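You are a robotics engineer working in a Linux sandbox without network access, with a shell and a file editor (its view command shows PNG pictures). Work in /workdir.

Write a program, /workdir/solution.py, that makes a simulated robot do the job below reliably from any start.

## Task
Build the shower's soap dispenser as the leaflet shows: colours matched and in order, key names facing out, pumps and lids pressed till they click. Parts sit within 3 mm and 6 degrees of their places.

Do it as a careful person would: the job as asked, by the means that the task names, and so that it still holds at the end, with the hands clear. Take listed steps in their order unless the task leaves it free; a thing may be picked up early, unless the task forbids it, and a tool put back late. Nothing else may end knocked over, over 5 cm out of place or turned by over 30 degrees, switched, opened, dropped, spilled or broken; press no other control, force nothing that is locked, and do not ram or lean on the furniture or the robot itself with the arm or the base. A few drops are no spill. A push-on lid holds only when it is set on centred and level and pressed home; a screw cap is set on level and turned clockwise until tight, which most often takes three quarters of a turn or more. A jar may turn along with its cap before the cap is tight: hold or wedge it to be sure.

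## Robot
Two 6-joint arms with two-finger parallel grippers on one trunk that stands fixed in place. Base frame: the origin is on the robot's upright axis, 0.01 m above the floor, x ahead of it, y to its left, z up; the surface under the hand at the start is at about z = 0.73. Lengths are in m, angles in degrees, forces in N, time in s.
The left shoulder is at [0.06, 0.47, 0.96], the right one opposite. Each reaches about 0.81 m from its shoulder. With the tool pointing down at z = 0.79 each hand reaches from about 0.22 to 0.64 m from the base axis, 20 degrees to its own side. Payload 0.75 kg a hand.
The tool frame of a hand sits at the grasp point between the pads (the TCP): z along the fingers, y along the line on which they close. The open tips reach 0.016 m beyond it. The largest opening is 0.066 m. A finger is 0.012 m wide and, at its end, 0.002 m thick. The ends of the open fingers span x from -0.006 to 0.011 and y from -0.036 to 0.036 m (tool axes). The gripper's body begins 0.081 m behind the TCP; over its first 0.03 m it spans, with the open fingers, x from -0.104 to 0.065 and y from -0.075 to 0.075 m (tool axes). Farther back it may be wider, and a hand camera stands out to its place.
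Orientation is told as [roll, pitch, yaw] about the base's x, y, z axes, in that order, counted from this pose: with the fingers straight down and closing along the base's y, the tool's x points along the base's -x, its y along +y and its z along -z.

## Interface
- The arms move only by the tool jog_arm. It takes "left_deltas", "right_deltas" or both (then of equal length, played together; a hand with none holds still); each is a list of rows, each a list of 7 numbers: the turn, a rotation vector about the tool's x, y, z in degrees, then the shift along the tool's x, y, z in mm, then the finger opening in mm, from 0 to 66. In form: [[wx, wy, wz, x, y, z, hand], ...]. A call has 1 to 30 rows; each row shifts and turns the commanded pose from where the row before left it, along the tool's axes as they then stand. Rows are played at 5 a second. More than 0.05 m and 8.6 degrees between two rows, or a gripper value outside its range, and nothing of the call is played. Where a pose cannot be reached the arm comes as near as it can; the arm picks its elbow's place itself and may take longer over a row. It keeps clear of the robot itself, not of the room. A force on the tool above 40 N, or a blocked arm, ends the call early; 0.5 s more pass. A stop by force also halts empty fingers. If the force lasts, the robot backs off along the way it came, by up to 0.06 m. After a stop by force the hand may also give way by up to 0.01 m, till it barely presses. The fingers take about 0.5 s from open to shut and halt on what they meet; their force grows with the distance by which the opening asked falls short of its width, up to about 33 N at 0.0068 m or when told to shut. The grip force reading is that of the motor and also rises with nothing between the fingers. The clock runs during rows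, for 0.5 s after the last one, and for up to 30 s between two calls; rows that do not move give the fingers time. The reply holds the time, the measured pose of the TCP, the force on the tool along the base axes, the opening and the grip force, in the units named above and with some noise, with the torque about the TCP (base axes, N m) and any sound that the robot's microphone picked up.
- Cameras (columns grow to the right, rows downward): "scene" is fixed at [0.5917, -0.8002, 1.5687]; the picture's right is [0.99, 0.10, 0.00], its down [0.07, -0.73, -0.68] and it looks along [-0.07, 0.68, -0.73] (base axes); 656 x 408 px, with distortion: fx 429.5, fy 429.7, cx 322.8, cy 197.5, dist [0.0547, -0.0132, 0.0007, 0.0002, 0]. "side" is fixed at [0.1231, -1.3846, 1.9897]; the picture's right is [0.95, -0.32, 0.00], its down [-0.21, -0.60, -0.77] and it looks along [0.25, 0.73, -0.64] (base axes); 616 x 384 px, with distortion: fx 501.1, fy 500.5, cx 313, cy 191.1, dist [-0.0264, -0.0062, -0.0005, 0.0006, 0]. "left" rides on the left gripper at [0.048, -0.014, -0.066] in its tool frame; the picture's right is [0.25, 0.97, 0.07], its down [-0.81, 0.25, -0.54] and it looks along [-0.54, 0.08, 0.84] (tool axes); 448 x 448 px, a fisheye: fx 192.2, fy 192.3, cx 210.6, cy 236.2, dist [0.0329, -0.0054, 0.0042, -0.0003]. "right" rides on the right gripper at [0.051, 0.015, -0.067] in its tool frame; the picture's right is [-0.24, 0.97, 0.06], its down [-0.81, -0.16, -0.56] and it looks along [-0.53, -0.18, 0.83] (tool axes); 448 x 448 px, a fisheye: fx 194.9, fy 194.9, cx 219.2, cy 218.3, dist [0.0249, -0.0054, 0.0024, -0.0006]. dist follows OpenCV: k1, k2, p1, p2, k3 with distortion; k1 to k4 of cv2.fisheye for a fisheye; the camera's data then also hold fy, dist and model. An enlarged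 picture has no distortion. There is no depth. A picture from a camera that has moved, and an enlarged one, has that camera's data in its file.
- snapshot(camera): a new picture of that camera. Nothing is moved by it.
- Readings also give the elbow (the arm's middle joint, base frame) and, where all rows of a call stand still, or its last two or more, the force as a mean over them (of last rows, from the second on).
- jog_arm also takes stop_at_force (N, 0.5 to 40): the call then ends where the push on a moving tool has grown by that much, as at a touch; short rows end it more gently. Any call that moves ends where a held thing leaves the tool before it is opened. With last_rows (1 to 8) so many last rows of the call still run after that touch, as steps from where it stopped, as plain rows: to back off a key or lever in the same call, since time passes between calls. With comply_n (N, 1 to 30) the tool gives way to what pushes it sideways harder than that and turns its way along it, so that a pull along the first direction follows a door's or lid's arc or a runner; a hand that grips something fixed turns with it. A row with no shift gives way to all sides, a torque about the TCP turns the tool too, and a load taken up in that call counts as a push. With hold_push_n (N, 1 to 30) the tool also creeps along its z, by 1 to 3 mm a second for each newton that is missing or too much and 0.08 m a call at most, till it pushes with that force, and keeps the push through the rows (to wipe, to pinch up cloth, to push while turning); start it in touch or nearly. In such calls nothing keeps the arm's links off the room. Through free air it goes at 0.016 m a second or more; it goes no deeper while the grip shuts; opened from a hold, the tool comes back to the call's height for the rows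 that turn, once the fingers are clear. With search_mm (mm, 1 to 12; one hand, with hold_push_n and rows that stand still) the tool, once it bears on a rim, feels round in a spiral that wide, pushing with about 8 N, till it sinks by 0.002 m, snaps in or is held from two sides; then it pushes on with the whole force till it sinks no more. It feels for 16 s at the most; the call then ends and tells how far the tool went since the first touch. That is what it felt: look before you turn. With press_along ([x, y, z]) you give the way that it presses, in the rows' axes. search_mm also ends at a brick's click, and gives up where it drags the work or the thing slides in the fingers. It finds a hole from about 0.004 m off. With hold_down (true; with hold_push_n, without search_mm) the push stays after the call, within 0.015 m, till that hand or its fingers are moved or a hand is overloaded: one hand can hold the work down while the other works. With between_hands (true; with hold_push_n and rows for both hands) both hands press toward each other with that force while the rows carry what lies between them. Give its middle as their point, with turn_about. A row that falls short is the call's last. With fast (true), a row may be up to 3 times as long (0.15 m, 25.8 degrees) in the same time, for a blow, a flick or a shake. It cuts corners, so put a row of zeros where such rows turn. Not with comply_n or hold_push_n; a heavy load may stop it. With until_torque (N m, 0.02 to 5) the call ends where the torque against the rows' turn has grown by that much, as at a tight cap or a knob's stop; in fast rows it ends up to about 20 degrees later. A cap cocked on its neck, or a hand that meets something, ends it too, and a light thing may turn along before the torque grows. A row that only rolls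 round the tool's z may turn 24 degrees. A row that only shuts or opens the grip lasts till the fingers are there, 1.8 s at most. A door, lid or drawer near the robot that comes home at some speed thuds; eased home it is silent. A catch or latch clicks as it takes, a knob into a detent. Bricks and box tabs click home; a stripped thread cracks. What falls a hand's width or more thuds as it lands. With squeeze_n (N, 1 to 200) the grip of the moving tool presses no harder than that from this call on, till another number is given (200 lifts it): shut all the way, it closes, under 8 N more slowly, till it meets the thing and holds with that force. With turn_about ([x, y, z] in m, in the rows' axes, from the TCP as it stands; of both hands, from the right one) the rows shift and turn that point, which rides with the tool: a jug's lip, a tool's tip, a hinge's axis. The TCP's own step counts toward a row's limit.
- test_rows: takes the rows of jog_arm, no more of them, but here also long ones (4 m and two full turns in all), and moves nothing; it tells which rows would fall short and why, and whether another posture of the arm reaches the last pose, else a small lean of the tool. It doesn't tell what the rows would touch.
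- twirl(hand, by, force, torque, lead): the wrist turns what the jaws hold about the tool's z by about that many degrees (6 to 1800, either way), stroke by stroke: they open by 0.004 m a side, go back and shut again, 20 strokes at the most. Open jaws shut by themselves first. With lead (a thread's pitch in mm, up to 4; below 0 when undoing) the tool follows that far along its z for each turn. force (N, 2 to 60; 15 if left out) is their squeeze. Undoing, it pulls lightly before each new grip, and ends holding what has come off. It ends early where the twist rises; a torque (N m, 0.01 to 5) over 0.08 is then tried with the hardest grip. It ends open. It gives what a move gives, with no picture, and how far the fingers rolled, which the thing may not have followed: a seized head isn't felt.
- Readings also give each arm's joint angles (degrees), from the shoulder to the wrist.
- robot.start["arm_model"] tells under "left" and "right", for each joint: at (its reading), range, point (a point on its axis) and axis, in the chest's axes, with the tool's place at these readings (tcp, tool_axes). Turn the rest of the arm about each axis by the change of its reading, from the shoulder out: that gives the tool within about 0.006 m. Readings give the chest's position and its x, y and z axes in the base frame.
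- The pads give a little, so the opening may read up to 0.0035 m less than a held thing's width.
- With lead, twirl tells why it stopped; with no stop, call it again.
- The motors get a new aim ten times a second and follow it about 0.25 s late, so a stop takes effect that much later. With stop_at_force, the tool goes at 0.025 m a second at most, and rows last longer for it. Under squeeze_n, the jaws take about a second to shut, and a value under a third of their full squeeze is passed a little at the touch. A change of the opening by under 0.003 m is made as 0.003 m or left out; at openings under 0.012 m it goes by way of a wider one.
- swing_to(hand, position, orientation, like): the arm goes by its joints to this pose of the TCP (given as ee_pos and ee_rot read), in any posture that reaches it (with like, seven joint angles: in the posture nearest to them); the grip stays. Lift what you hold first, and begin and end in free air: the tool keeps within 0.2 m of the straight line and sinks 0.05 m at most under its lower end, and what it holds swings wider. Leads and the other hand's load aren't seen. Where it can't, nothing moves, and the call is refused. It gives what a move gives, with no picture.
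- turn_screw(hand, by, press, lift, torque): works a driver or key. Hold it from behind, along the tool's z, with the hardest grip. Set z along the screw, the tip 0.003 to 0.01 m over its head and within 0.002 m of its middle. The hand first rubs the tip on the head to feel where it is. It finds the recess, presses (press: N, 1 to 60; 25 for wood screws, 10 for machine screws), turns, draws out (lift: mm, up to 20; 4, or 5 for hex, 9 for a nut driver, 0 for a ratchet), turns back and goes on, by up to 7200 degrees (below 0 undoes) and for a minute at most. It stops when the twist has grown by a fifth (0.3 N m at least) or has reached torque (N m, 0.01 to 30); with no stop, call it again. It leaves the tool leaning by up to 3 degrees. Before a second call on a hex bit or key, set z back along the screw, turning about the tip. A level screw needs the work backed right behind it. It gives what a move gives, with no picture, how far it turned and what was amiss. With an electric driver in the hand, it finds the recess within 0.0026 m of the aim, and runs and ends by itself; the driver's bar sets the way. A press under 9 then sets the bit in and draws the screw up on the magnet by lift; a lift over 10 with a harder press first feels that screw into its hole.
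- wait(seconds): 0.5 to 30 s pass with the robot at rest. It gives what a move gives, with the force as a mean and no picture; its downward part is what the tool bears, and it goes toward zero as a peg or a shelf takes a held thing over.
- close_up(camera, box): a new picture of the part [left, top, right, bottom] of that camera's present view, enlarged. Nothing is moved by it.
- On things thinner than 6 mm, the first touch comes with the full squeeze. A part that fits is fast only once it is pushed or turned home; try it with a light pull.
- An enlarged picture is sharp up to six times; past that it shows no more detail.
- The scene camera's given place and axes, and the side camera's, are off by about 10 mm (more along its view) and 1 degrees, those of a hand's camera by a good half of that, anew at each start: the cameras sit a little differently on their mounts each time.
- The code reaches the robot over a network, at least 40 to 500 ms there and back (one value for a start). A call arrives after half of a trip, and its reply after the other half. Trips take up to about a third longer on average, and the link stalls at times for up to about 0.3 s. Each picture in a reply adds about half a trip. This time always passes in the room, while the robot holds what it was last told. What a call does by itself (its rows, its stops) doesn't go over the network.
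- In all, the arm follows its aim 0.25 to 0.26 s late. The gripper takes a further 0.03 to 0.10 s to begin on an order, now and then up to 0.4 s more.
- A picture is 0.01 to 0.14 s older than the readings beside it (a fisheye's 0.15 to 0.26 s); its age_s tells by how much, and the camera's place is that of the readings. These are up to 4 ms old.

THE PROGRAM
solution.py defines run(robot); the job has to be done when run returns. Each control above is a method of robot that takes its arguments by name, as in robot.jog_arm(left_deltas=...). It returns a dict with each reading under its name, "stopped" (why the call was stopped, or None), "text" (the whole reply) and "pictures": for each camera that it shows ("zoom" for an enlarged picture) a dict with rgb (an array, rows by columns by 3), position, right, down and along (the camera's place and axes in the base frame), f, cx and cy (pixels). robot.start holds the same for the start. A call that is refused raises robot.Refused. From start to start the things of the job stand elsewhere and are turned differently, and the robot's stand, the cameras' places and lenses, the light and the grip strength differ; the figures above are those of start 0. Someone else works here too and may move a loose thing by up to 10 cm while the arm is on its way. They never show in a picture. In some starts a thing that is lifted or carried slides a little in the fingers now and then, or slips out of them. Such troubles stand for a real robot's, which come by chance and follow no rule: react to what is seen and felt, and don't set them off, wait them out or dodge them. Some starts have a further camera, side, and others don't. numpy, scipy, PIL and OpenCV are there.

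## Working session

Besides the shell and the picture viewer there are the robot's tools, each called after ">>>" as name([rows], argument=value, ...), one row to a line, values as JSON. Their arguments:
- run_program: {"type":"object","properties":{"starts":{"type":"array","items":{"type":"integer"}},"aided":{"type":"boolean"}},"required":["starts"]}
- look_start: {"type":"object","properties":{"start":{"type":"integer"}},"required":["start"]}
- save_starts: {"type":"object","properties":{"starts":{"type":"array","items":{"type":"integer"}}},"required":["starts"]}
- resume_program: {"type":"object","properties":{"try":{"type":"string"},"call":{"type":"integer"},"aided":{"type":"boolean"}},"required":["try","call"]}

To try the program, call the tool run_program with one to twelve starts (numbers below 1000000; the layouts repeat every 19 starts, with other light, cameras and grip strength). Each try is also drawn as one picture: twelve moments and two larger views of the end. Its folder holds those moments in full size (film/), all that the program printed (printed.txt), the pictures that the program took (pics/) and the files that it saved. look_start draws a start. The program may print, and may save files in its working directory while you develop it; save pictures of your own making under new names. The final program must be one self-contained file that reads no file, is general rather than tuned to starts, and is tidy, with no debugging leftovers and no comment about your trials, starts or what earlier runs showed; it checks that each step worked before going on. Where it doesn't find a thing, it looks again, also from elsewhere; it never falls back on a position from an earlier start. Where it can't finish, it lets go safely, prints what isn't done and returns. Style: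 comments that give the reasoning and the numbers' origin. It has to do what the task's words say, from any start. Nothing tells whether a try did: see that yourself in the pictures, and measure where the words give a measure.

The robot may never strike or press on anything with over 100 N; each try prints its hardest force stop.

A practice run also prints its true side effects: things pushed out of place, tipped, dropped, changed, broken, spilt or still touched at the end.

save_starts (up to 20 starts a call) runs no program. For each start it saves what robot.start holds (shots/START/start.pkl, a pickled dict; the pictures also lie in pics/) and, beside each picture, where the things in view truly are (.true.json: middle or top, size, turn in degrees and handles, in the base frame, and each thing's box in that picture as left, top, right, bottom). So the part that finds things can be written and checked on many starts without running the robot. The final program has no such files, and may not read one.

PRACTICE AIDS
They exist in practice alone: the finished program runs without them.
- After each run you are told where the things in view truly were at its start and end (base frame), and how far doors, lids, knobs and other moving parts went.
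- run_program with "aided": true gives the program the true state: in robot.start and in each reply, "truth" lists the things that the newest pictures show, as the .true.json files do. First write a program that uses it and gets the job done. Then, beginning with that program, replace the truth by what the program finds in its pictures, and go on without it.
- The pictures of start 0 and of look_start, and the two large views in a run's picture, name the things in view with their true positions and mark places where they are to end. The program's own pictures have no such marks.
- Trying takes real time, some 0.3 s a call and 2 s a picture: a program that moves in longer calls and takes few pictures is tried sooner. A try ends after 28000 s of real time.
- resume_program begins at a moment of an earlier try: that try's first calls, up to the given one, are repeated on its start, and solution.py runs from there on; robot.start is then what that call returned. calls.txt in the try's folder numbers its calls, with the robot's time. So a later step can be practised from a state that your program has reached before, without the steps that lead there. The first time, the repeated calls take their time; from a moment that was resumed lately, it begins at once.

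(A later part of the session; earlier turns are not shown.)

```bash
cd /workdir && cat src/d_parts.py src/e_kin.py src/f_arm.py
```

```text
# ---------------------------------------------------------------- the dispenser's parts
# Sizes in mm, measured in enlarged pictures. All parts share one scale, which is found at the start.
# Each part's frame is under its middle as it sits in the dispenser: x to the right, y to the back, z up.
DECK, PITCH = 49.6, 76.26


def base_shape():
    shape = Shape(5).box((-138, -59.1, 0), (138, 43, 5.7), 1.9).box((-128.8, 28.5, 5.7), (128.8, 34.2, 69), 1.9)
    shape.box((-128.8, -51.9, 35.2), (128.8, 28.5, DECK)).box((-128.8, -33, 5.7), (128.8, 28.5, 37))
    shape.line((-128.8, 28.5, DECK), (-128.8, -51.9, DECK), (128.8, -51.9, DECK), (128.8, 28.5, DECK))
    shape.line((-128.8, -51.9, 35.2), (128.8, -51.9, 35.2))
    for x in (-PITCH, 0, PITCH):
        slot = [(x - 19.2, -46.4, DECK), (x + 19.2, -46.4, DECK), (x + 19.2, -30.7, DECK), (x - 19.2, -30.7, DECK)]
        shape.rings((12.5, DECK), x=x).line(*slot, slot[0])
    for x in (-120.1, 120.1):
        shape.cone((6.5, DECK), (6.5, 182.2), x=x).cone((3.75, 182.2), (3.75, 198.3), x=x)
        shape.cone((3.75, 198.3), (2.3, 201.3), x=x).rings((6.5, 182.2), (2.3, 201.3), x=x)
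    return shape


def leaflet_shape():
    """The card, upright and facing -y; the solid takes in the flap that props it."""
    shape = Shape(12).box((-207, 0.5, 0), (207, 250, 298))
    return shape.line((-207, 0, 0), (207, 0, 0), (207, 0, 298), (-207, 0, 298), (-207, 0, 0))


def turned(spacing, *sections):
    """A turned part from its sections, each a run of (radius, z) corners."""
    shape = Shape(spacing)
    for section in sections:
        for low, high in zip(section, section[1:]):
            shape.cone(low, high)
    return shape


def part_shapes():
    pump = turned(2.5, [(11.1, 0), (12.4, 1.3), (12.4, 17)], [(19.05, 17), (19.05, 37.1), (18.2, 38)],
                  [(13.3, 38), (13.3, 49.5)])
    pump.rings((11.1, 0), (12.4, 1.3), (12.4, 17), (19.05, 17), (19.05, 22.7), (19.05, 26.6), (19.05, 37.1),
               (18.2, 38), (13.3, 38), (13.3, 49.5), (8.9, 49.5))
    valve = turned(2, [(7.3, 0), (7.3, 9.3)], [(11.4, 9.3), (11.4, 11.2)], [(6.4, 11.2), (6.4, 22), (4.7, 24.5)])
    valve.rings((7.2, 0), (11.4, 9.3), (11.4, 11.2), (6.4, 11.2), (4.7, 24.5))
    key = Shape(2.5).box((-23.8, -9.55, 9.8), (23.8, 9.55, 37.8), 2.85).box((-19.15, -7.3, 0), (19.15, 7.3, 11), 0)
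    tank = turned(4, [(24.8, 0), (24.8, 90.6)])
    tank.rings((13.6, 0), (22.4, 90.6), *[(24.8, z) for z in (0, 11.4, 32.1, 51.2, 70.3, 90.6)])
    strainer = turned(3, [(17.1, 0), (20.4, 21)], [(24.3, 21), (24.3, 23.85)], [(6.1, 23.85), (6.1, 35.3), (5.1, 36.7)])
    strainer.rings((17.1, 0), (24.3, 21), (24.3, 23.85), (19.4, 23.85), (6.1, 35.3), (5.1, 36.7))
    lid = turned(3, [(27.9, 0), (27.9, 27.7), (26.8, 28.8)]).rings((25.2, 0), (27.9, 0), (27.9, 27.7), (26.8, 28.8))
    bar = Shape(5).box((-108, -9.7, 0), (108, 9.7, 13.4), 0.7)
    for x in (-120.1, 120.1):
        bar.cone((12.9, 0), (12.9, 13.4), x=x).rings((12.9, 0), (12.9, 13.4), (4.5, 0), (4.5, 13.4), x=x)
    return dict(pump=pump, valve=valve, key=key, tank=tank, strainer=strainer, lid=lid, bar=bar)


SOAPS = ("green", "orange", "purple")


@dataclasses.dataclass(eq=False)
class Kind:
    name: str
    colours: tuple
    on: str             # what carries it
    seat: tuple         # y and z of its place on the base
    entry: float        # how far above its place it meets the narrow part of its seat
    clear: float        # how far above its place it is free of its seat
    holds: list         # where to grip: height, width, axis of closing, and how far short of the fingertips
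    tumbles: tuple      # the turns about its x, in degrees, in which it can lie on a table; the usual one first
    repeats: int = 10   # the turn about its z, in degrees, that leaves it the same
    press: tuple = ()   # where the fingertips push it till it clicks, given like a hold

    @property
    def round(self):
        return self.repeats < 180


# In the order of the leaflet's steps.
KINDS = (
    Kind("pump", ("grey",), "base", (0, 33.1), 17, 17, [(29, 38.1, EY, 8), (24.75, 49.5, EZ, 13)], (90, 0, 180),
         press=(38, 26.6, EY, -3)),
    Kind("valve", ("blue",), "pump", (0, 73.3), 9.3, 9.3, [(19, 12.8, EY, 5.5)], (0, 66, 118)),
    Kind("key", SOAPS, "base", (-38.55, 40), 9.6, 9.6, [(26, 18.9, EY, 11), (26, 47.6, EX, 11)], (0, 90, 180, 270), 360),
    Kind("tank", SOAPS, "pump", (0, 71.4), 11.5, 26, [(68, 49.6, EY, 14)], (0, 90)),
    Kind("strainer", ("grey",), "tank", (0, 140.7), 10, 21, [(31.7, 12.2, EY, 5), (11, 37.6, EY, 6)], (0, 71, 146)),
    Kind("lid", SOAPS, "tank", (0, 152), 12.5, 25, [(17, 55.8, EY, 12)], (0, 90, 180), press=(28.8, 34, EY, -4)),
    Kind("bar", ("grey",), "base", (0, 182.2), 19, 19, [(9, 19.4, EY, 4)], (0, 90), 180))


class Part(Thing):
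    flaw = 0.0      # above zero while it is held in a grip that only serves for carrying

    def __init__(self, kind, colour, shape, pose):
        super().__init__(shape, pose)
        self.kind, self.colour, self.seated, self.views = kind, colour, False, []

    @property
    def turnable(self):
        """Whether a turn about the upright would show."""
        return not self.kind.round or abs(self.pose[2, 2]) < 0.98

    def __str__(self):
        return f"{self.colour} {self.kind.name}"


def resting_poses(kind, shape, tumbles, step):
    """The part lying with its middle over a table's origin, in these tumbles and turned in steps of degrees."""
    poses = []
    for tumble in tumbles:
        pose = spin(EX, tumble * DEG) @ shift(-shape.bounds.mean(0))
        outermost = shape.points if kind.round else np.array(list(itertools.product(*shape.bounds.T)))
        yaws = np.arange(0, 360 if tumble % 180 else 1 if kind.round else 180, step)    # till its outline repeats
        poses.extend(spin(EZ, yaws * DEG) @ rise(-carry(pose, outermost)[:, 2].min()) @ pose)
    return np.array(poses)


# ---------------------------------------------------------------- the arms' geometry
# Waist, shoulder, elbow, forearm roll, wrist, tool roll: each joint's axis and the link that follows
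# it along z, from robot.start["arm_model"]. Shoulder and elbow read CRANK off these straight links.
AXES = (EZ, EY, EY, EZ, EY, EZ)
LINKS = (0, 0.30586, 0.3, 0, 0, 0.19975)
CRANK = np.array([0, 11.23, -11.23, 0, 0, 0]) * DEG


def link_poses(joints):
    """The pose of each link's far end, seen from the shoulder; the last one is the tool's."""
    poses = [np.eye(4)]
    for axis, length, angles in zip(AXES, LINKS, np.moveaxis(joints, -1, 0)):
        poses.append(poses[-1] @ spin(axis, angles) @ frame(place=EZ * length))
    return poses[1:]


def joints_for(tools):
    """Joint angles for tool poses, with the elbow up; out of reach the elbow comes out straight."""
    _, upper, fore, _, _, hand = LINKS
    x, y, z = np.moveaxis(carry(tools, -hand * EZ), -1, 0)
    elbow = np.arccos(np.clip((x * x + y * y + z * z - upper ** 2 - fore ** 2) / (2 * upper * fore), -1, 1))
    waist = np.arctan2(y, x)
    shoulder = np.arctan2(np.hypot(x, y), z) - np.arctan2(fore * np.sin(elbow), upper + fore * np.cos(elbow))
    rest = spin(EY, -shoulder - elbow) @ spin(EZ, -waist) @ tools
    return np.stack([waist, shoulder, elbow, np.arctan2(rest[..., 1, 2], rest[..., 0, 2]),
                     np.arccos(rest[..., 2, 2].clip(-1, 1)), np.arctan2(rest[..., 2, 1], -rest[..., 2, 0])], axis=-1)


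def jacobian(joints, point=np.zeros(3)):
    """How the tool turns (rows 0 to 2) and a point of it moves (rows 3 to 5) with each joint."""
    poses = link_poses(joints)
    axes = [pose[:3, :3] @ axis for pose, axis in zip(poses, AXES)]
    pivots = [np.zeros(3)] + [pose[:3, 3] for pose in poses[:-1]]
    return np.hstack([axes, np.cross(axes, carry(poses[-1], point) - pivots)]).T


def finger_balls():
    """A finger: a triangle that tapers to its tip; y counts from the gripping face (mm, from outlines)."""
    stations = np.array([(-81, -20, 20, 8, 28), (-50, -25, 26, 8, 27), (-20, -16, 18, 4, 19), (0, -9, 13, 0, 9),
                         (16, -3, 8, 0, 3)])
    balls = []
    for z in (-72, -58, -45, -32, -21, -12, -5, 1, 6, 9.5, 12.5, 14.5):
        left, right, inner, outer = (np.interp(z, stations[:, 0], column) for column in stations.T[1:])
        half = (outer - inner) / 2
        balls.append(fill((left, inner, z - half), (right, outer, z + half)))
    return np.vstack(balls) * MM


FINGER = finger_balls()
# Rail, motor, the block on top of the hand with its bracket, and the wrist, in the tool frame (mm).
HAND = np.vstack([fill((-40, -76, -108), (33, 76, -80)), fill((-40, -26, -150), (28, 26, -104)),
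                  fill((-114, -23, -139), (-64, 23, -94), 14), fill((-70, -16, -137), (-36, 16, -108)),
                  fill((-28, -28, -228), (28, 28, -135))]) * MM
LIMB = fill((-32, -32, -330), (32, 32, 0)) * MM
TIP = np.array([2.5, 0, 16]) * MM       # the middle between the fingertips
WIDEST = 66 * MM
PADS = 1.6 * MM                         # a grip reads this much under the width of what it holds


# ---------------------------------------------------------------- moving an arm

FINGERS_DOWN = np.diag([-1.0, 1, -1])
STIFFNESS = np.array([43, 215, 205, 78, 90, 10])        # N m per radian that a joint is held off its aim
HOVER = 45 * MM                                         # the hand comes down and leaves straight over this height


def play(joints):
    """How far each joint's aim lies from the joint against sag, and how much farther against friction.

    Both were measured by moving the joints to and fro; they grow with the weight (N m) that they bear.
    """
    elbow = 3.75 * np.sin(joints[1] + joints[2])
    shoulder = elbow + 5.9 * np.sin(joints[1])
    sag = np.array([0, -0.2 - 0.145 * shoulder, -0.2 * elbow, 0, 0.13, 0])
    friction = np.array([0.27, 0.25 + 0.07 * shoulder, 0.5, 0.17, 0.16, 0.2])
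    return sag * DEG, friction * DEG


def lifted(tools, heights):
    """The tool raised by these heights; where the fingers lean, they first slide off the part along its faces."""
    closing = tools[..., :3, 1]
    aside = -closing * [1, 1, 0] * closing[..., 2:]
    return np.array([shift(height * EZ + min(height, 15 * MM) * aside) @ tools for height in heights])


class Arm:
    """One arm with its camera. Joints and poses are the true ones: the readings with their errors taken out."""

    def __init__(self, robot, side):
        self.robot, self.side, self.heard = robot, side, ""
        self.mirror = np.array([-1, 1, 1, -1, 1, -1] if side == "left" else [1] * 6)
        self.shoulder = shift(np.add(robot.start["arm_model"][side]["point"][1], robot.start["chest position"]).round(3))
        self.read(robot.start)
        # The readings' errors stay the same through a start: the arm's stand, the joints' zeros and the
        # camera's mount. What these leave unexplained at one place is the drift.
        self.stand = Unknown(self.shoulder, 1, 4)
        self.zeros = [Unknown(np.eye(4), axis * 3, 0) for axis in AXES]
        told = inverse(self.shoulder @ link_poses(self.reading)[-1]) @ View(robot.start["pictures"][side]).pose
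        self.mount = Unknown(told, 0.5, 4)
        self.forget_drift()
        self.aim = self.reading         # the joints that were last commanded
        self.leaning = np.zeros(6)      # the way that each joint last moved
        self.trim = np.zeros(6)         # what play() was last seen to miss
        self.opening, self.held = WIDEST, None

    def forget_drift(self, likely=np.eye(4)):
        self.drift = Unknown(likely, 0.15, 0.7)

    def read(self, reply):
        """Take in a reply. Joints read to 0.1 degrees only, so the finer tool position refines them."""
        def value(name):
            return np.array(reply[f"{self.side}_{name}"], float)
        joints = np.delete(value("joint angles"), 2) * self.mirror * DEG + CRANK
        tool = self.shoulder @ link_poses(joints)[-1]
        axes = Rotation.from_euler("xyz", value("ee_rot") * DEG).as_matrix() @ FINGERS_DOWN
        error = np.r_[turn_vector(axes @ tool[:3, :3].T), value("ee_pos") - tool[:3, 3], np.zeros(6)]
        noise = np.array([0.04 * DEG] * 3 + [0.1 * MM] * 3 + [0.04 * DEG] * 6)
        slopes = np.vstack([jacobian(joints), np.eye(6)])
        self.reading = joints + np.linalg.lstsq(slopes / noise[:, None], error / noise, rcond=None)[0]
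        self.width, self.force, self.text = float(value("grip_width")), value("wrist_force"), reply["text"]
        self.heard += "".join(line for line in self.text.splitlines() if line.startswith("heard"))
        [print("TEXT", line) for line in self.text.splitlines() if line and not line.startswith(("left", "right", "chest", "clock", "stops so far"))]  #DEV

    @property
    def offsets(self):
        return np.array([zero.offset[:3] @ axis for zero, axis in zip(self.zeros, AXES)])

    @property
    def joints(self):
        return self.reading + self.offsets

    @property
    def chain(self):
        links = zip(map(spin, AXES, self.reading), self.zeros, rise(LINKS))
        return [self.stand, *itertools.chain(*links), self.drift]

    @property
    def tool(self):
        return self.tool_at(self.joints)

    def tool_at(self, joints):
        return self.stand.pose @ link_poses(joints)[-1] @ self.drift.pose

    def solve(self, tools):
        return joints_for(inverse(self.stand.pose) @ tools @ inverse(self.drift.pose))

    def margin(self, joints):
        """Degrees left to the joints' ends, where a straight elbow or wrist (they steer badly) counts as an end."""
        low, high = np.array([[-110, -60, 12, -170, 10, -170], [110, 81.2, 150, 170, 123, 170]])
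        readings = (joints - self.offsets) / DEG
        return np.minimum(readings - low, high - readings).min(-1)

    def balls(self, joints, opening, load=None, camera=True):
        """The arm as balls in the room; load is a shape with its pose in the tool frame."""
        finger = FINGER + [0, opening / 2, 0, 0]
        hand = [finger, finger * [1, -1, 1, 1], HAND]
        if camera:      # a 16 mm cube behind the lens, on a stalk from the rail
            body = np.r_[carry(self.mount.pose, -9 * MM * EZ), 16 * MM]
            hand.append(np.linspace(body, [30 * MM, body[1], -90 * MM, 10 * MM], 3))
        if load:
            hand.append(carry_balls(load[1], fill(*load[0].bounds)))
        poses = self.stand.pose @ link_poses(joints)
        parts = zip(poses[[5, 2, 1]], (np.vstack(hand), LIMB, LIMB))
        return np.concatenate([carry_balls(pose, balls) for pose, balls in parts], axis=-2)

    @property
    def load(self):
        return self.held and (self.held.shape, product(self.held.chain[-2:]))

    def command(self, aims, **options):
        """Play one row for each of these aims."""
        while True:
            poses = link_poses(np.array([self.aim, *aims]))[-1]
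            steps = difference(poses[:-1], poses[1:]) / np.repeat([DEG, MM], 3)
            long = np.flatnonzero((norm(steps[:, :3]) > 8.4) | (norm(steps[:, 3:]) > 49))     # the limits of a row
            if not len(long):
                break
            aims = np.insert(aims, long, (np.array([self.aim, *aims])[long] + np.array(aims)[long]) / 2, axis=0)
        rows = np.c_[steps, np.full(len(steps), self.opening / MM)].round(4).tolist()
        for first in range(0, len(rows), 30):
            reply = self.robot.jog_arm(**{f"{self.side}_deltas": rows[first:first + 30]}, **options)
            self.read(reply)
            self.aim = aims[:first + 30][-1]
            if reply["stopped"] or "out of reach" in self.text:
                self.aim = self.reading + play(self.reading)[0]
                self.fix_aim()
                raise Trouble(f"the {self.side} arm was stopped: {reply['stopped'] or 'out of reach'}")

    def fix_aim(self):
        """Rows count from the commanded pose, which no reading tells; a swing on the spot sets it."""
        aim = self.reading + play(self.reading)[0]
        tool = self.shoulder @ link_poses(aim)[-1]
        angles = Rotation.from_matrix(tool[:3, :3] @ FINGERS_DOWN).as_euler("xyz") / DEG
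        like = np.insert((aim - CRANK) * self.mirror / DEG, 2, 0)
        with contextlib.suppress(self.robot.Refused):
            self.read(self.robot.swing_to(hand=self.side, position=tool[:3, 3].tolist(), orientation=angles.tolist(),
                                          like=like.tolist()))
            self.aim, self.leaning, self.trim = aim, np.zeros(6), np.zeros(6)

    def aim_for(self, joints):
        sag, friction = play(joints)
        return joints - self.offsets + sag + self.leaning * friction + self.trim

    def follow(self, path, free=True):
        """Move through these joints, a row each, with each joint led by its friction.

        In free air, what the arm then misses its goal by is made up for in the next move.
        """
        aims, last = [], self.joints
        for joints in path:
            moving = abs(joints - last) > 0.02 * DEG
            self.leaning = np.where(moving, np.sign(joints - last), self.leaning)
            if not aims:
                aims.append(self.aim_for(last))
            aims.append(self.aim_for(joints))
            last = np.where(moving, joints, last)
        self.command(aims + aims[-1:])      # the still row lets the fisheye's late picture catch up
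        if free:
            self.trim = (self.trim + 0.4 * (path[-1] - self.joints)).clip(-1.5 * DEG, 1.5 * DEG)

    def line(self, tool, step=8 * MM, free=True):
        """Move the tool straight to a pose nearby, by step a row."""
        start = self.tool
        way = difference(start, tool)
        count = int(max(norm(way[3:]) / step, norm(way[:3]) / (3 * DEG))) + 1
        shares = np.arange(1, count + 1) / count
        path = self.solve(np.array([start @ frame(turn(way[:3] * share), way[3:] * share) for share in shares]))
        if self.margin(path).min() < -5 or abs(np.diff([self.joints, *path], axis=0)).max() > 20 * DEG:
            raise Trouble(f"the {self.side} arm cannot go straight on from here")
        self.follow(path, free)

    def reach(self, tool, within, point=np.zeros(3)):
        """Move straight to a pose and correct till a point of the tool is that near it, or twice that in height.

        The robot follows a commanded turn only to about 0.3 degrees, so that much of it is left alone.
        """
        if norm(difference(self.tool, tool) / np.repeat([3 * DEG, 6 * MM], 3)) > 1:
            self.line(tool)
        for _ in range(6):
            now = self.tool
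            miss, twist = carry(tool, point) - carry(now, point), turn_vector(tool @ inverse(now))
            if norm(miss * [1, 1, 0.5]) < within and norm(twist) < 0.8 * DEG:
                return
            twist *= max(0.0, 1 - 0.3 * DEG / (norm(twist) + 1e-9))
            self.follow([self.solve(frame(turn(twist), carry(tool, point)) @ shift(-carry(now, point)) @ now)])

    def lift(self):
        """Raise the hand clear of where it has gripped or set down, as far as the arm reaches."""
        path = self.solve(lifted(self.tool, np.linspace(0, HOVER, 7)))
        self.follow(path[:1 + np.cumprod(self.margin(path[1:]) > -5).sum()])

    def grip(self, opening):
        """Move the fingers, with the joints' aims slack so that the jolt does not set them sliding."""
        self.leaning, self.trim = np.zeros(6), np.zeros(6)
        self.opening = float(np.clip(opening, 0, WIDEST))
        self.command([self.aim_for(self.joints)] * 5)
```

```bash
cd /workdir && cat src/g_room.py src/h_calib.py
```

```text
# ---------------------------------------------------------------- what is where

TALLEST = 0.11      # a tank standing on the table, with 2 cm to spare


class Room:
    """The robot's knowledge of its surroundings, with the means to look at them and to move among them."""

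    def __init__(self, robot):
        self.robot, self.random = robot, np.random.default_rng(0)
        self.arms = {side: Arm(robot, side) for side in ("left", "right")}
        self.fixed = {name: Unknown(View(picture).pose, 1, 12)
                      for name, picture in robot.start["pictures"].items() if name not in self.arms}
        self.base, self.leaflet, self.order, self.parts, self.lost = None, None, None, [], []
        self.table, self.scale, self.shapes, self.casts = 0.74, 1.0, {}, {}
        self.platform = Thing(Shape().box((-300, -650, 790), (185, 650, 836)), np.eye(4))
        # Till the table is surveyed, the arms keep above the dispenser's posts and short of the leaflet.
        self.fence = Thing(Shape().box((200, -900, 700), (900, 900, 960)).box((740, -900, 700), (900, 900, 1050)),
                           np.eye(4))

    @property
    def things(self):
        return [thing for thing in (self.base, self.leaflet, self.platform, *self.parts) if thing]

    @property
    def loose(self):
        return [part for part in self.parts if not part.seated]

    def but(self, thing):
        return [other for other in self.things if other is not thing]

    def lacking(self, colour):
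        """The kinds of this colour that have not been found, once for each piece."""
        kinds = [kind for kind in KINDS if colour in kind.colours]
        kinds = [kind for kind in kinds for _ in range(1 if kind.name == "bar" else 3 // len(kind.colours))]
        for part in self.parts:
            if part.colour == colour:
                kinds.remove(part.kind)
        return kinds

    def other(self, arm):
        return next(other for other in self.arms.values() if other is not arm)

    # -------- looking

    def lens(self, camera, picture=None):
        """The camera's view as it stands now; without a new picture it only serves to tell what would show."""
        balls = np.vstack([arm.balls(arm.joints, arm.width, camera=side != camera) for side, arm in self.arms.items()])
        if camera in self.arms:
            chain = self.arms[camera].chain + [self.arms[camera].mount]
        else:
            chain = [self.fixed[camera], Unknown(np.eye(4), 0.03, 0.1)]
        return View(picture or self.robot.start["pictures"][camera], camera, chain, balls + [0, 0, 0, 1.5 * MM])

    def take(self, camera, points=None):
        """A new picture, enlarged round those of the points that lie in it."""
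        box = points is not None and self.lens(camera).box_round(points)
        if box:
            return self.lens(camera, self.robot.close_up(camera=camera, box=box)["pictures"]["zoom"])
        return self.lens(camera, self.robot.snapshot(camera=camera)["pictures"][camera])

    def take_all(self):
        return [self.take(camera) for camera in [*self.arms, *self.fixed]]

    def sightings(self, views, things):
        sightings = [Sighting(view, thing, self.things) for view in views for thing in things]
        return [sighting for sighting in sightings if len(sighting.points) > 5]

    # -------- moving

    def clearance(self, balls, ignore=(), most=0.04, table=True):
        """The gap between each set of balls and the table or the nearest thing, up to `most`."""
        centres, radii = balls[..., :3].reshape(-1, 3), balls[..., 3].ravel()
        gaps = np.minimum(centres[:, 2] - table * self.table - radii, most)
        for thing in self.things + [self.fence]:
            if not thing.holder and thing not in ignore:
                corners = thing.corners(most)
                near = np.flatnonzero(centres[:, 2] - radii < corners[:, 2].max())
                for axis in (1, 0):
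                    outside = abs(centres[near, axis] - corners[:, axis].mean()) - np.ptp(corners[:, axis]) / 2
                    near = near[outside < radii[near]]
                distances = thing.shape.distance(carry(inverse(thing.pose), centres[near]))
                gaps[near] = np.minimum(gaps[near], distances - radii[near])
        return gaps.reshape(balls.shape[:-1]).min(-1, initial=most)

    def gaps(self, arm, joints):
        """The clearance of an arm as it is now, with what it holds, in each of these postures."""
        balls = arm.balls(joints, max(arm.width, arm.opening), arm.load)
        other = self.other(arm)
        mine, theirs = balls[:, ::3], other.balls(other.joints, WIDEST)[::3]
        apart = KDTree(theirs[:, :3]).query(mine[..., :3], distance_upper_bound=0.15)[0].min(1)
        from_own_stand = norm((arm.tool_at(joints) - arm.shoulder)[:, :2, 3])
        return np.min([self.clearance(balls), apart - 0.1, from_own_stand - 0.15], axis=0)

    def leg(self, arm, start, end, needed):
        """Rows from one posture straight to another, shorter where the room is tight; None if it is blocked."""
        sweeps = norm(np.diff(arm.balls(np.linspace(start, end, 5), arm.width, arm.load)[..., :3], axis=0))
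        length = sweeps.max(1).sum()
        for spacing in (40 * MM, 8 * MM):
            postures = np.linspace(start, end, int(length / spacing) + 3)
            gaps = self.gaps(arm, postures)
            if (gaps < needed(postures)).any():
                return None
        # The joints lag unequally, which bends the way by up to half a row's length.
        change = abs(end - start)
        rows = np.maximum(length / gaps.clip(6 * MM, 35 * MM), change.sum() / (7 * DEG)) / (len(postures) - 1)
        rows = np.r_[0, np.cumsum(np.maximum(rows[1:], rows[:-1]))]
        shares = np.interp(np.linspace(0, rows[-1], int(rows[-1]) + 2)[1:], rows, np.linspace(0, 1, len(rows)))
        return start + shares[:, None] * (end - start)

    def route(self, arm, ends, room):
        """Rows between two postures that keep `room` from all things, but for the way out of and into tight ends."""
        end_gaps, end_places = self.gaps(arm, ends), arm.tool_at(ends)[:, :3, 3]
        # The hand does not dip on its way, and a load stays over the table, where it can be found if it slips out.
        least = np.minimum(end_places.min(0) - 0.02, [0.3 if arm.held else -1, -1, self.table + TALLEST])

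        def needed(postures):
            places = arm.tool_at(postures)[:, :3, 3]
            gaps = np.minimum(room, (end_gaps - 1.5 * MM + cdist(places, end_places) * room / 0.15).min(1))
            return np.where((places > least).all(1), gaps, np.inf)

        rows = self.leg(arm, *ends, needed)
        if rows is not None:
            return list(rows)
        # Stopovers: postures between the ends, drawn up and back and jumbled, and straight above the ends.
        between = ends[0] + self.random.uniform(-0.3, 1.3, (160, 1)).clip(0, 1) * (ends[1] - ends[0])
        jumble = self.random.normal([0, -22, 5, 0, 0, 0], [12, 15, 20, 20, 20, 20], (160, 6)) * DEG
        above = arm.solve(rise([[0.02], [0.04], [0.08], [0.12], [0.18]]) @ arm.tool_at(ends)).reshape(-1, 6)
        stops = np.vstack([above, between + jumble * self.random.uniform(0.1, 1.5, (160, 1))])
        stops = np.vstack([ends, stops[(arm.margin(stops) > 0) & (self.gaps(arm, stops) > needed(stops))]])
        levers = stops * [0.5, 0.5, 0.4, 0.15, 0.2, 0.1]       # about how far each joint swings the hand
        lengths, legs = cdist(levers, levers) + 0.02, {}
        while len(legs) < 400:
            before = dijkstra(lengths, indices=1, return_predecessors=True)[1]
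            if before[0] < 0:
                break
            here, rows = 0, []
            while here != 1:
                pair = here, before[here]
                if pair not in legs:
                    legs[pair] = self.leg(arm, *stops[list(pair)], needed)
                if legs[pair] is None:
                    lengths[pair] = lengths[pair[::-1]] = np.inf
                    break
                here = pair[1]
                rows.extend(legs[pair])
            else:
                return rows
        return None

    def raised(self, arm, joints):
        """The posture straight above this one in which the hand, with its load, passes over any loose part."""
        balls = arm.balls(joints, WIDEST, arm.load)
        height = max(0.0, self.table + TALLEST - (balls[:, 2] - balls[:, 3]).min())
        postures = np.vstack([arm.solve(rise(np.linspace(height, 0, 7)[:-1]) @ arm.tool_at(joints)), joints])
        margins, gaps = arm.margin(postures), self.gaps(arm, postures)
        return postures[((margins >= min(margins[-1], 0)) & (gaps >= min(gaps[-1], 0.02))).argmax()]

    def travel(self, arm, goal):
        """Go round all known things to a posture: up, across and down, since loose parts may have been moved."""
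        stops, rows = np.array([arm.joints, self.raised(arm, arm.joints), self.raised(arm, goal), goal]), []
        for ends in (stops[:2], stops[1:3], stops[2:]):
            way = next(filter(None, (self.route(arm, ends, room * MM) for room in (25, 15, 8))), None)
            if not way:
                raise Trouble(f"there is no free way for the {arm.side} arm")
            rows += way
        arm.forget_drift()
        arm.fix_aim()
        arm.follow(rows)

    def park(self, arm):
        """Draw the arm back out of the other's way, to where it hides least of the table from the fixed cameras."""
        inward = -np.sign(arm.shoulder[1, 3])
        goals = np.array([[25 * inward, -30, 100, 0, 60, 0], [45 * inward, -30, 100, 0, 60, 0],
                          [25 * inward, -45, 130, 0, 50, 0]]) * DEG
        spots = lattice(0.2, 0.04) * [1, 2, 0] + [0.5, 0.15, 0.8]
        hidden = [sum(behind_balls(camera.prior[:3, 3], spots, balls).mean() for camera in self.fixed.values())
                  for balls in arm.balls(goals, WIDEST)]
        if abs(arm.joints - goals).max(1).min() > 8 * DEG:
            self.travel(arm, goals[np.argmin(np.add(hidden, [0, 0.05, 0.1]))])

    def park_both(self):
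        for arm in self.arms.values():
            self.park(arm)

    def viewpoints(self, arm, target, nearest, farthest):
        """Free postures in which the arm's camera sees the target past the fingers."""
        count = 4000
        slant = spin(EZ, self.random.uniform(0, 2 * np.pi, count)) @ spin(EY, self.random.uniform(115, 180, count) * DEG)
        roll = spin(EZ, self.random.uniform(0, 2 * np.pi, count))
        back = rise(-self.random.uniform(nearest, farthest, count))
        # The fingers hide the picture's lower half, so the target goes 25 degrees above its centre.
        postures = arm.solve(shift(target) @ slant @ roll @ back @ spin(EX, -25 * DEG) @ inverse(arm.mount.pose))
        postures = postures[(arm.margin(postures) > 8) & (abs(postures[:, [3, 5]]).max(1) < 110 * DEG)][:300]
        return postures[self.gaps(arm, postures) > 0.03] if len(postures) else postures

    def look_from_best(self, arm, points, distances, merit, balls=np.zeros((0, 4))):
        """Bring a hand's camera to where it sees most of the points; merit rates the directions to it from them."""
        postures = self.viewpoints(arm, points.mean(0), *distances)
        if len(postures):
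            cameras = arm.tool_at(postures) @ arm.mount.pose
            things, picture = [thing for thing in self.things if not thing.holder], self.robot.start["pictures"][arm.side]
            shares = np.array([View(picture, arm.side, [pose], balls).shows(points, things).mean() for pose in cameras])
            rays = cameras[:, :3, 3] - points.mean(0)
            merits = shares * merit(unit(rays)) / np.sqrt(norm(rays)) - 0.1 * norm(postures[:, [3, 5]])
            self.travel(arm, postures[merits.argmax()])


# ---------------------------------------------------------------- calibration on the dispenser's base

def lock_on(room, view, degrees):
    """Turn a view whose direction is off by up to so many degrees until the base fits it; returns how well."""
    base, step = room.base, 4 * MM
    ray = base.middle - view.eye
    across = unit(np.cross(ray, view.pose[:3, 1]))
    offsets = lattice(norm(ray) * degrees * DEG + 15 * MM, step, across, np.cross(unit(ray), across))
    poses = [shift(base.middle + depth * unit(ray)) @ spin(unit(ray), roll * DEG) @ shift(-base.middle) @ base.pose
             for roll in np.arange(-degrees, degrees + 1, 2) for depth in np.array([-2, 0, 2]) * degrees * MM]
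    seen = sweep([view], base.shape, poses, offsets, step)[0][1]
    loose = Unknown(inverse(view.pose) @ base.pose @ inverse(seen) @ view.pose, degrees, 4 * degrees)
    view.chain = view.chain + [loose]
    sightings = room.sightings([view], [base])
    fit(sightings, [loose], (6, 4, 2.5, 0))
    view.chain[-1] = Unknown(np.eye(4), 0.02, 0.1)
    view.chain[-1].move(np.r_[difference(np.eye(4), loose.pose), 0])
    return quality(sightings)


def find_base(room):
    """Look for the base with each camera in turn, then from other places. It faces the robot, give or take 40 degrees."""
    shape = base_shape()
    spots = lattice(0.5, 0.1) + [0.5, 0, room.table]
    elsewhere = (overlook(room, np.array([0.5, y, room.table + 0.1])).camera for y in (0.15, -0.1, 0.35, 0, 0.25, -0.3))
    for camera in itertools.chain(room.fixed, room.arms, elsewhere, room.fixed):
        view = room.take(camera)
        shown = spots[(abs(spots[:, 0] - 0.5) < 0.25) & view.shows(spots + DECK * MM * EZ)]
        poses = (shift(shown)[:, None] @ spin(EZ, np.arange(-130, -49, 5) * DEG)).reshape(-1, 4, 4)
        for _, pose in sweep([view], shape, poses, lattice(0.072, 6 * MM), 6 * MM)[:3]:
            base = Thing(shape, pose)
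            close = room.take(camera, base.hull(0.07))
            poses = pose @ spin(EZ, np.arange(-6, 7, 1.5) * DEG)
            base.believe(sweep([close], shape, poses, lattice(0.09, 3 * MM), 3 * MM)[0][1], 4, 20, 0.03)
            sighting = Sighting(close, base)
            fit([sighting], [base.place], (6, 4, 2.5, 0))
            print("base", camera, round(quality([sighting]), 2), round(sighting.share, 2), base.pose[:3, 3].round(3))  #DEV
            if quality([sighting]) > 0.6 and sighting.share > 0.6:
                upright = shift(base.pose[:3, 3]) @ spin(EZ, np.arctan2(base.pose[1, 0], base.pose[0, 0]))
                base.believe(upright, (0, 0, 5), 30, 0.03, about=upright)
                return base
    raise Trouble("the dispenser's base is nowhere to be seen")


def calibrate(room):
    """Find the errors of both arms and all cameras, and the base's pose and scale, from views of the base."""
    base, sightings, wide = room.base, [], []
    # No loose part stands higher than a tank, and the leaflet stands behind the base.
    unseen = Shape().box((-900, -260, 0), (900, 500, 110)).box((-900, 200, 0), (900, 500, 300))
    room.fence = Thing(unseen.box((-160, -40, 0), (160, 40, 225)), base.pose)

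    def add(camera, degrees):
        view = room.take(camera, base.hull(0.006 * degrees))
        match = lock_on(room, view, degrees)
        if match < 0.65: print("lock", camera, round(match, 2), (view.chain[-1].offset[:6] / np.repeat([DEG, MM], 3)).round(1))  #DEV
        if match < 0.55:
            return False
        sightings.extend(room.sightings([view], [base]))
        fit(sightings, unknowns(sightings), (3, 0))
        return True

    room.fixed = {camera: pose for camera, pose in room.fixed.items() if add(camera, 4)}
    for side, arm in room.arms.items():
        postures, visited, good = room.viewpoints(arm, carry(base.pose, 0.06 * EZ), 0.26, 0.5), [], 0
        while good < 7:
            if len(visited) > 12 or not len(postures):
                raise Trouble(f"the {side} hand's camera does not make out the base")
            # Begin with the most ordinary posture, then go on to the one least like those so far.
            novelty = cdist(postures, visited).min(1) if good else -cdist(postures, postures).mean(1)
            visited.append(postures[novelty.argmax()])
            postures = np.delete(postures, novelty.argmax(), axis=0)
            room.travel(arm, visited[-1])
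            good += add(side, 8 if good < 3 else 4)
            wide.append(room.take(side))
        room.park(arm)
    room.scale = 1 + base.place.offset[6]
    base.place.allow(0, 0)
    room.base = Thing(base.shape.scaled(room.scale), base.pose / [room.scale, room.scale, room.scale, 1])
    room.shapes = {name: shape.scaled(room.scale) for name, shape in part_shapes().items()}
    room.table = room.base.pose[2, 3]
    return sightings, wide


def adjust(room, sightings):
    """Refine the calibration with the parts, which lie level with the base all over the table; then fix it."""
    for part in room.parts:
        part.believe(rise(room.table - part.hull(0.0)[:, 2].min()) @ part.pose, (0, 0, 3 * part.turnable), (5, 5, 0.1))
        sightings, part.views = sightings + room.sightings(part.views, [part]), []
    fit(sightings, unknowns(sightings), (12, 6, 3, 0))
    print("adjust", round(quality(sightings), 2), np.round(sorted(quality([s]) for s in sightings if s.detail.sum() > 30)[:6], 2), [a.stand.offset.round(3) for a in room.arms.values()])  #DEV
    for unknown in unknowns(sightings):
        unknown.allow(0, 0)


def unknowns(sightings):
    """The poses that are still free to move in these sightings."""
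    links = [link for sighting in sightings for link in sighting.chain + sighting.view.chain]
    return [link for link in links if isinstance(link, Unknown) and link.spread.any()]
```

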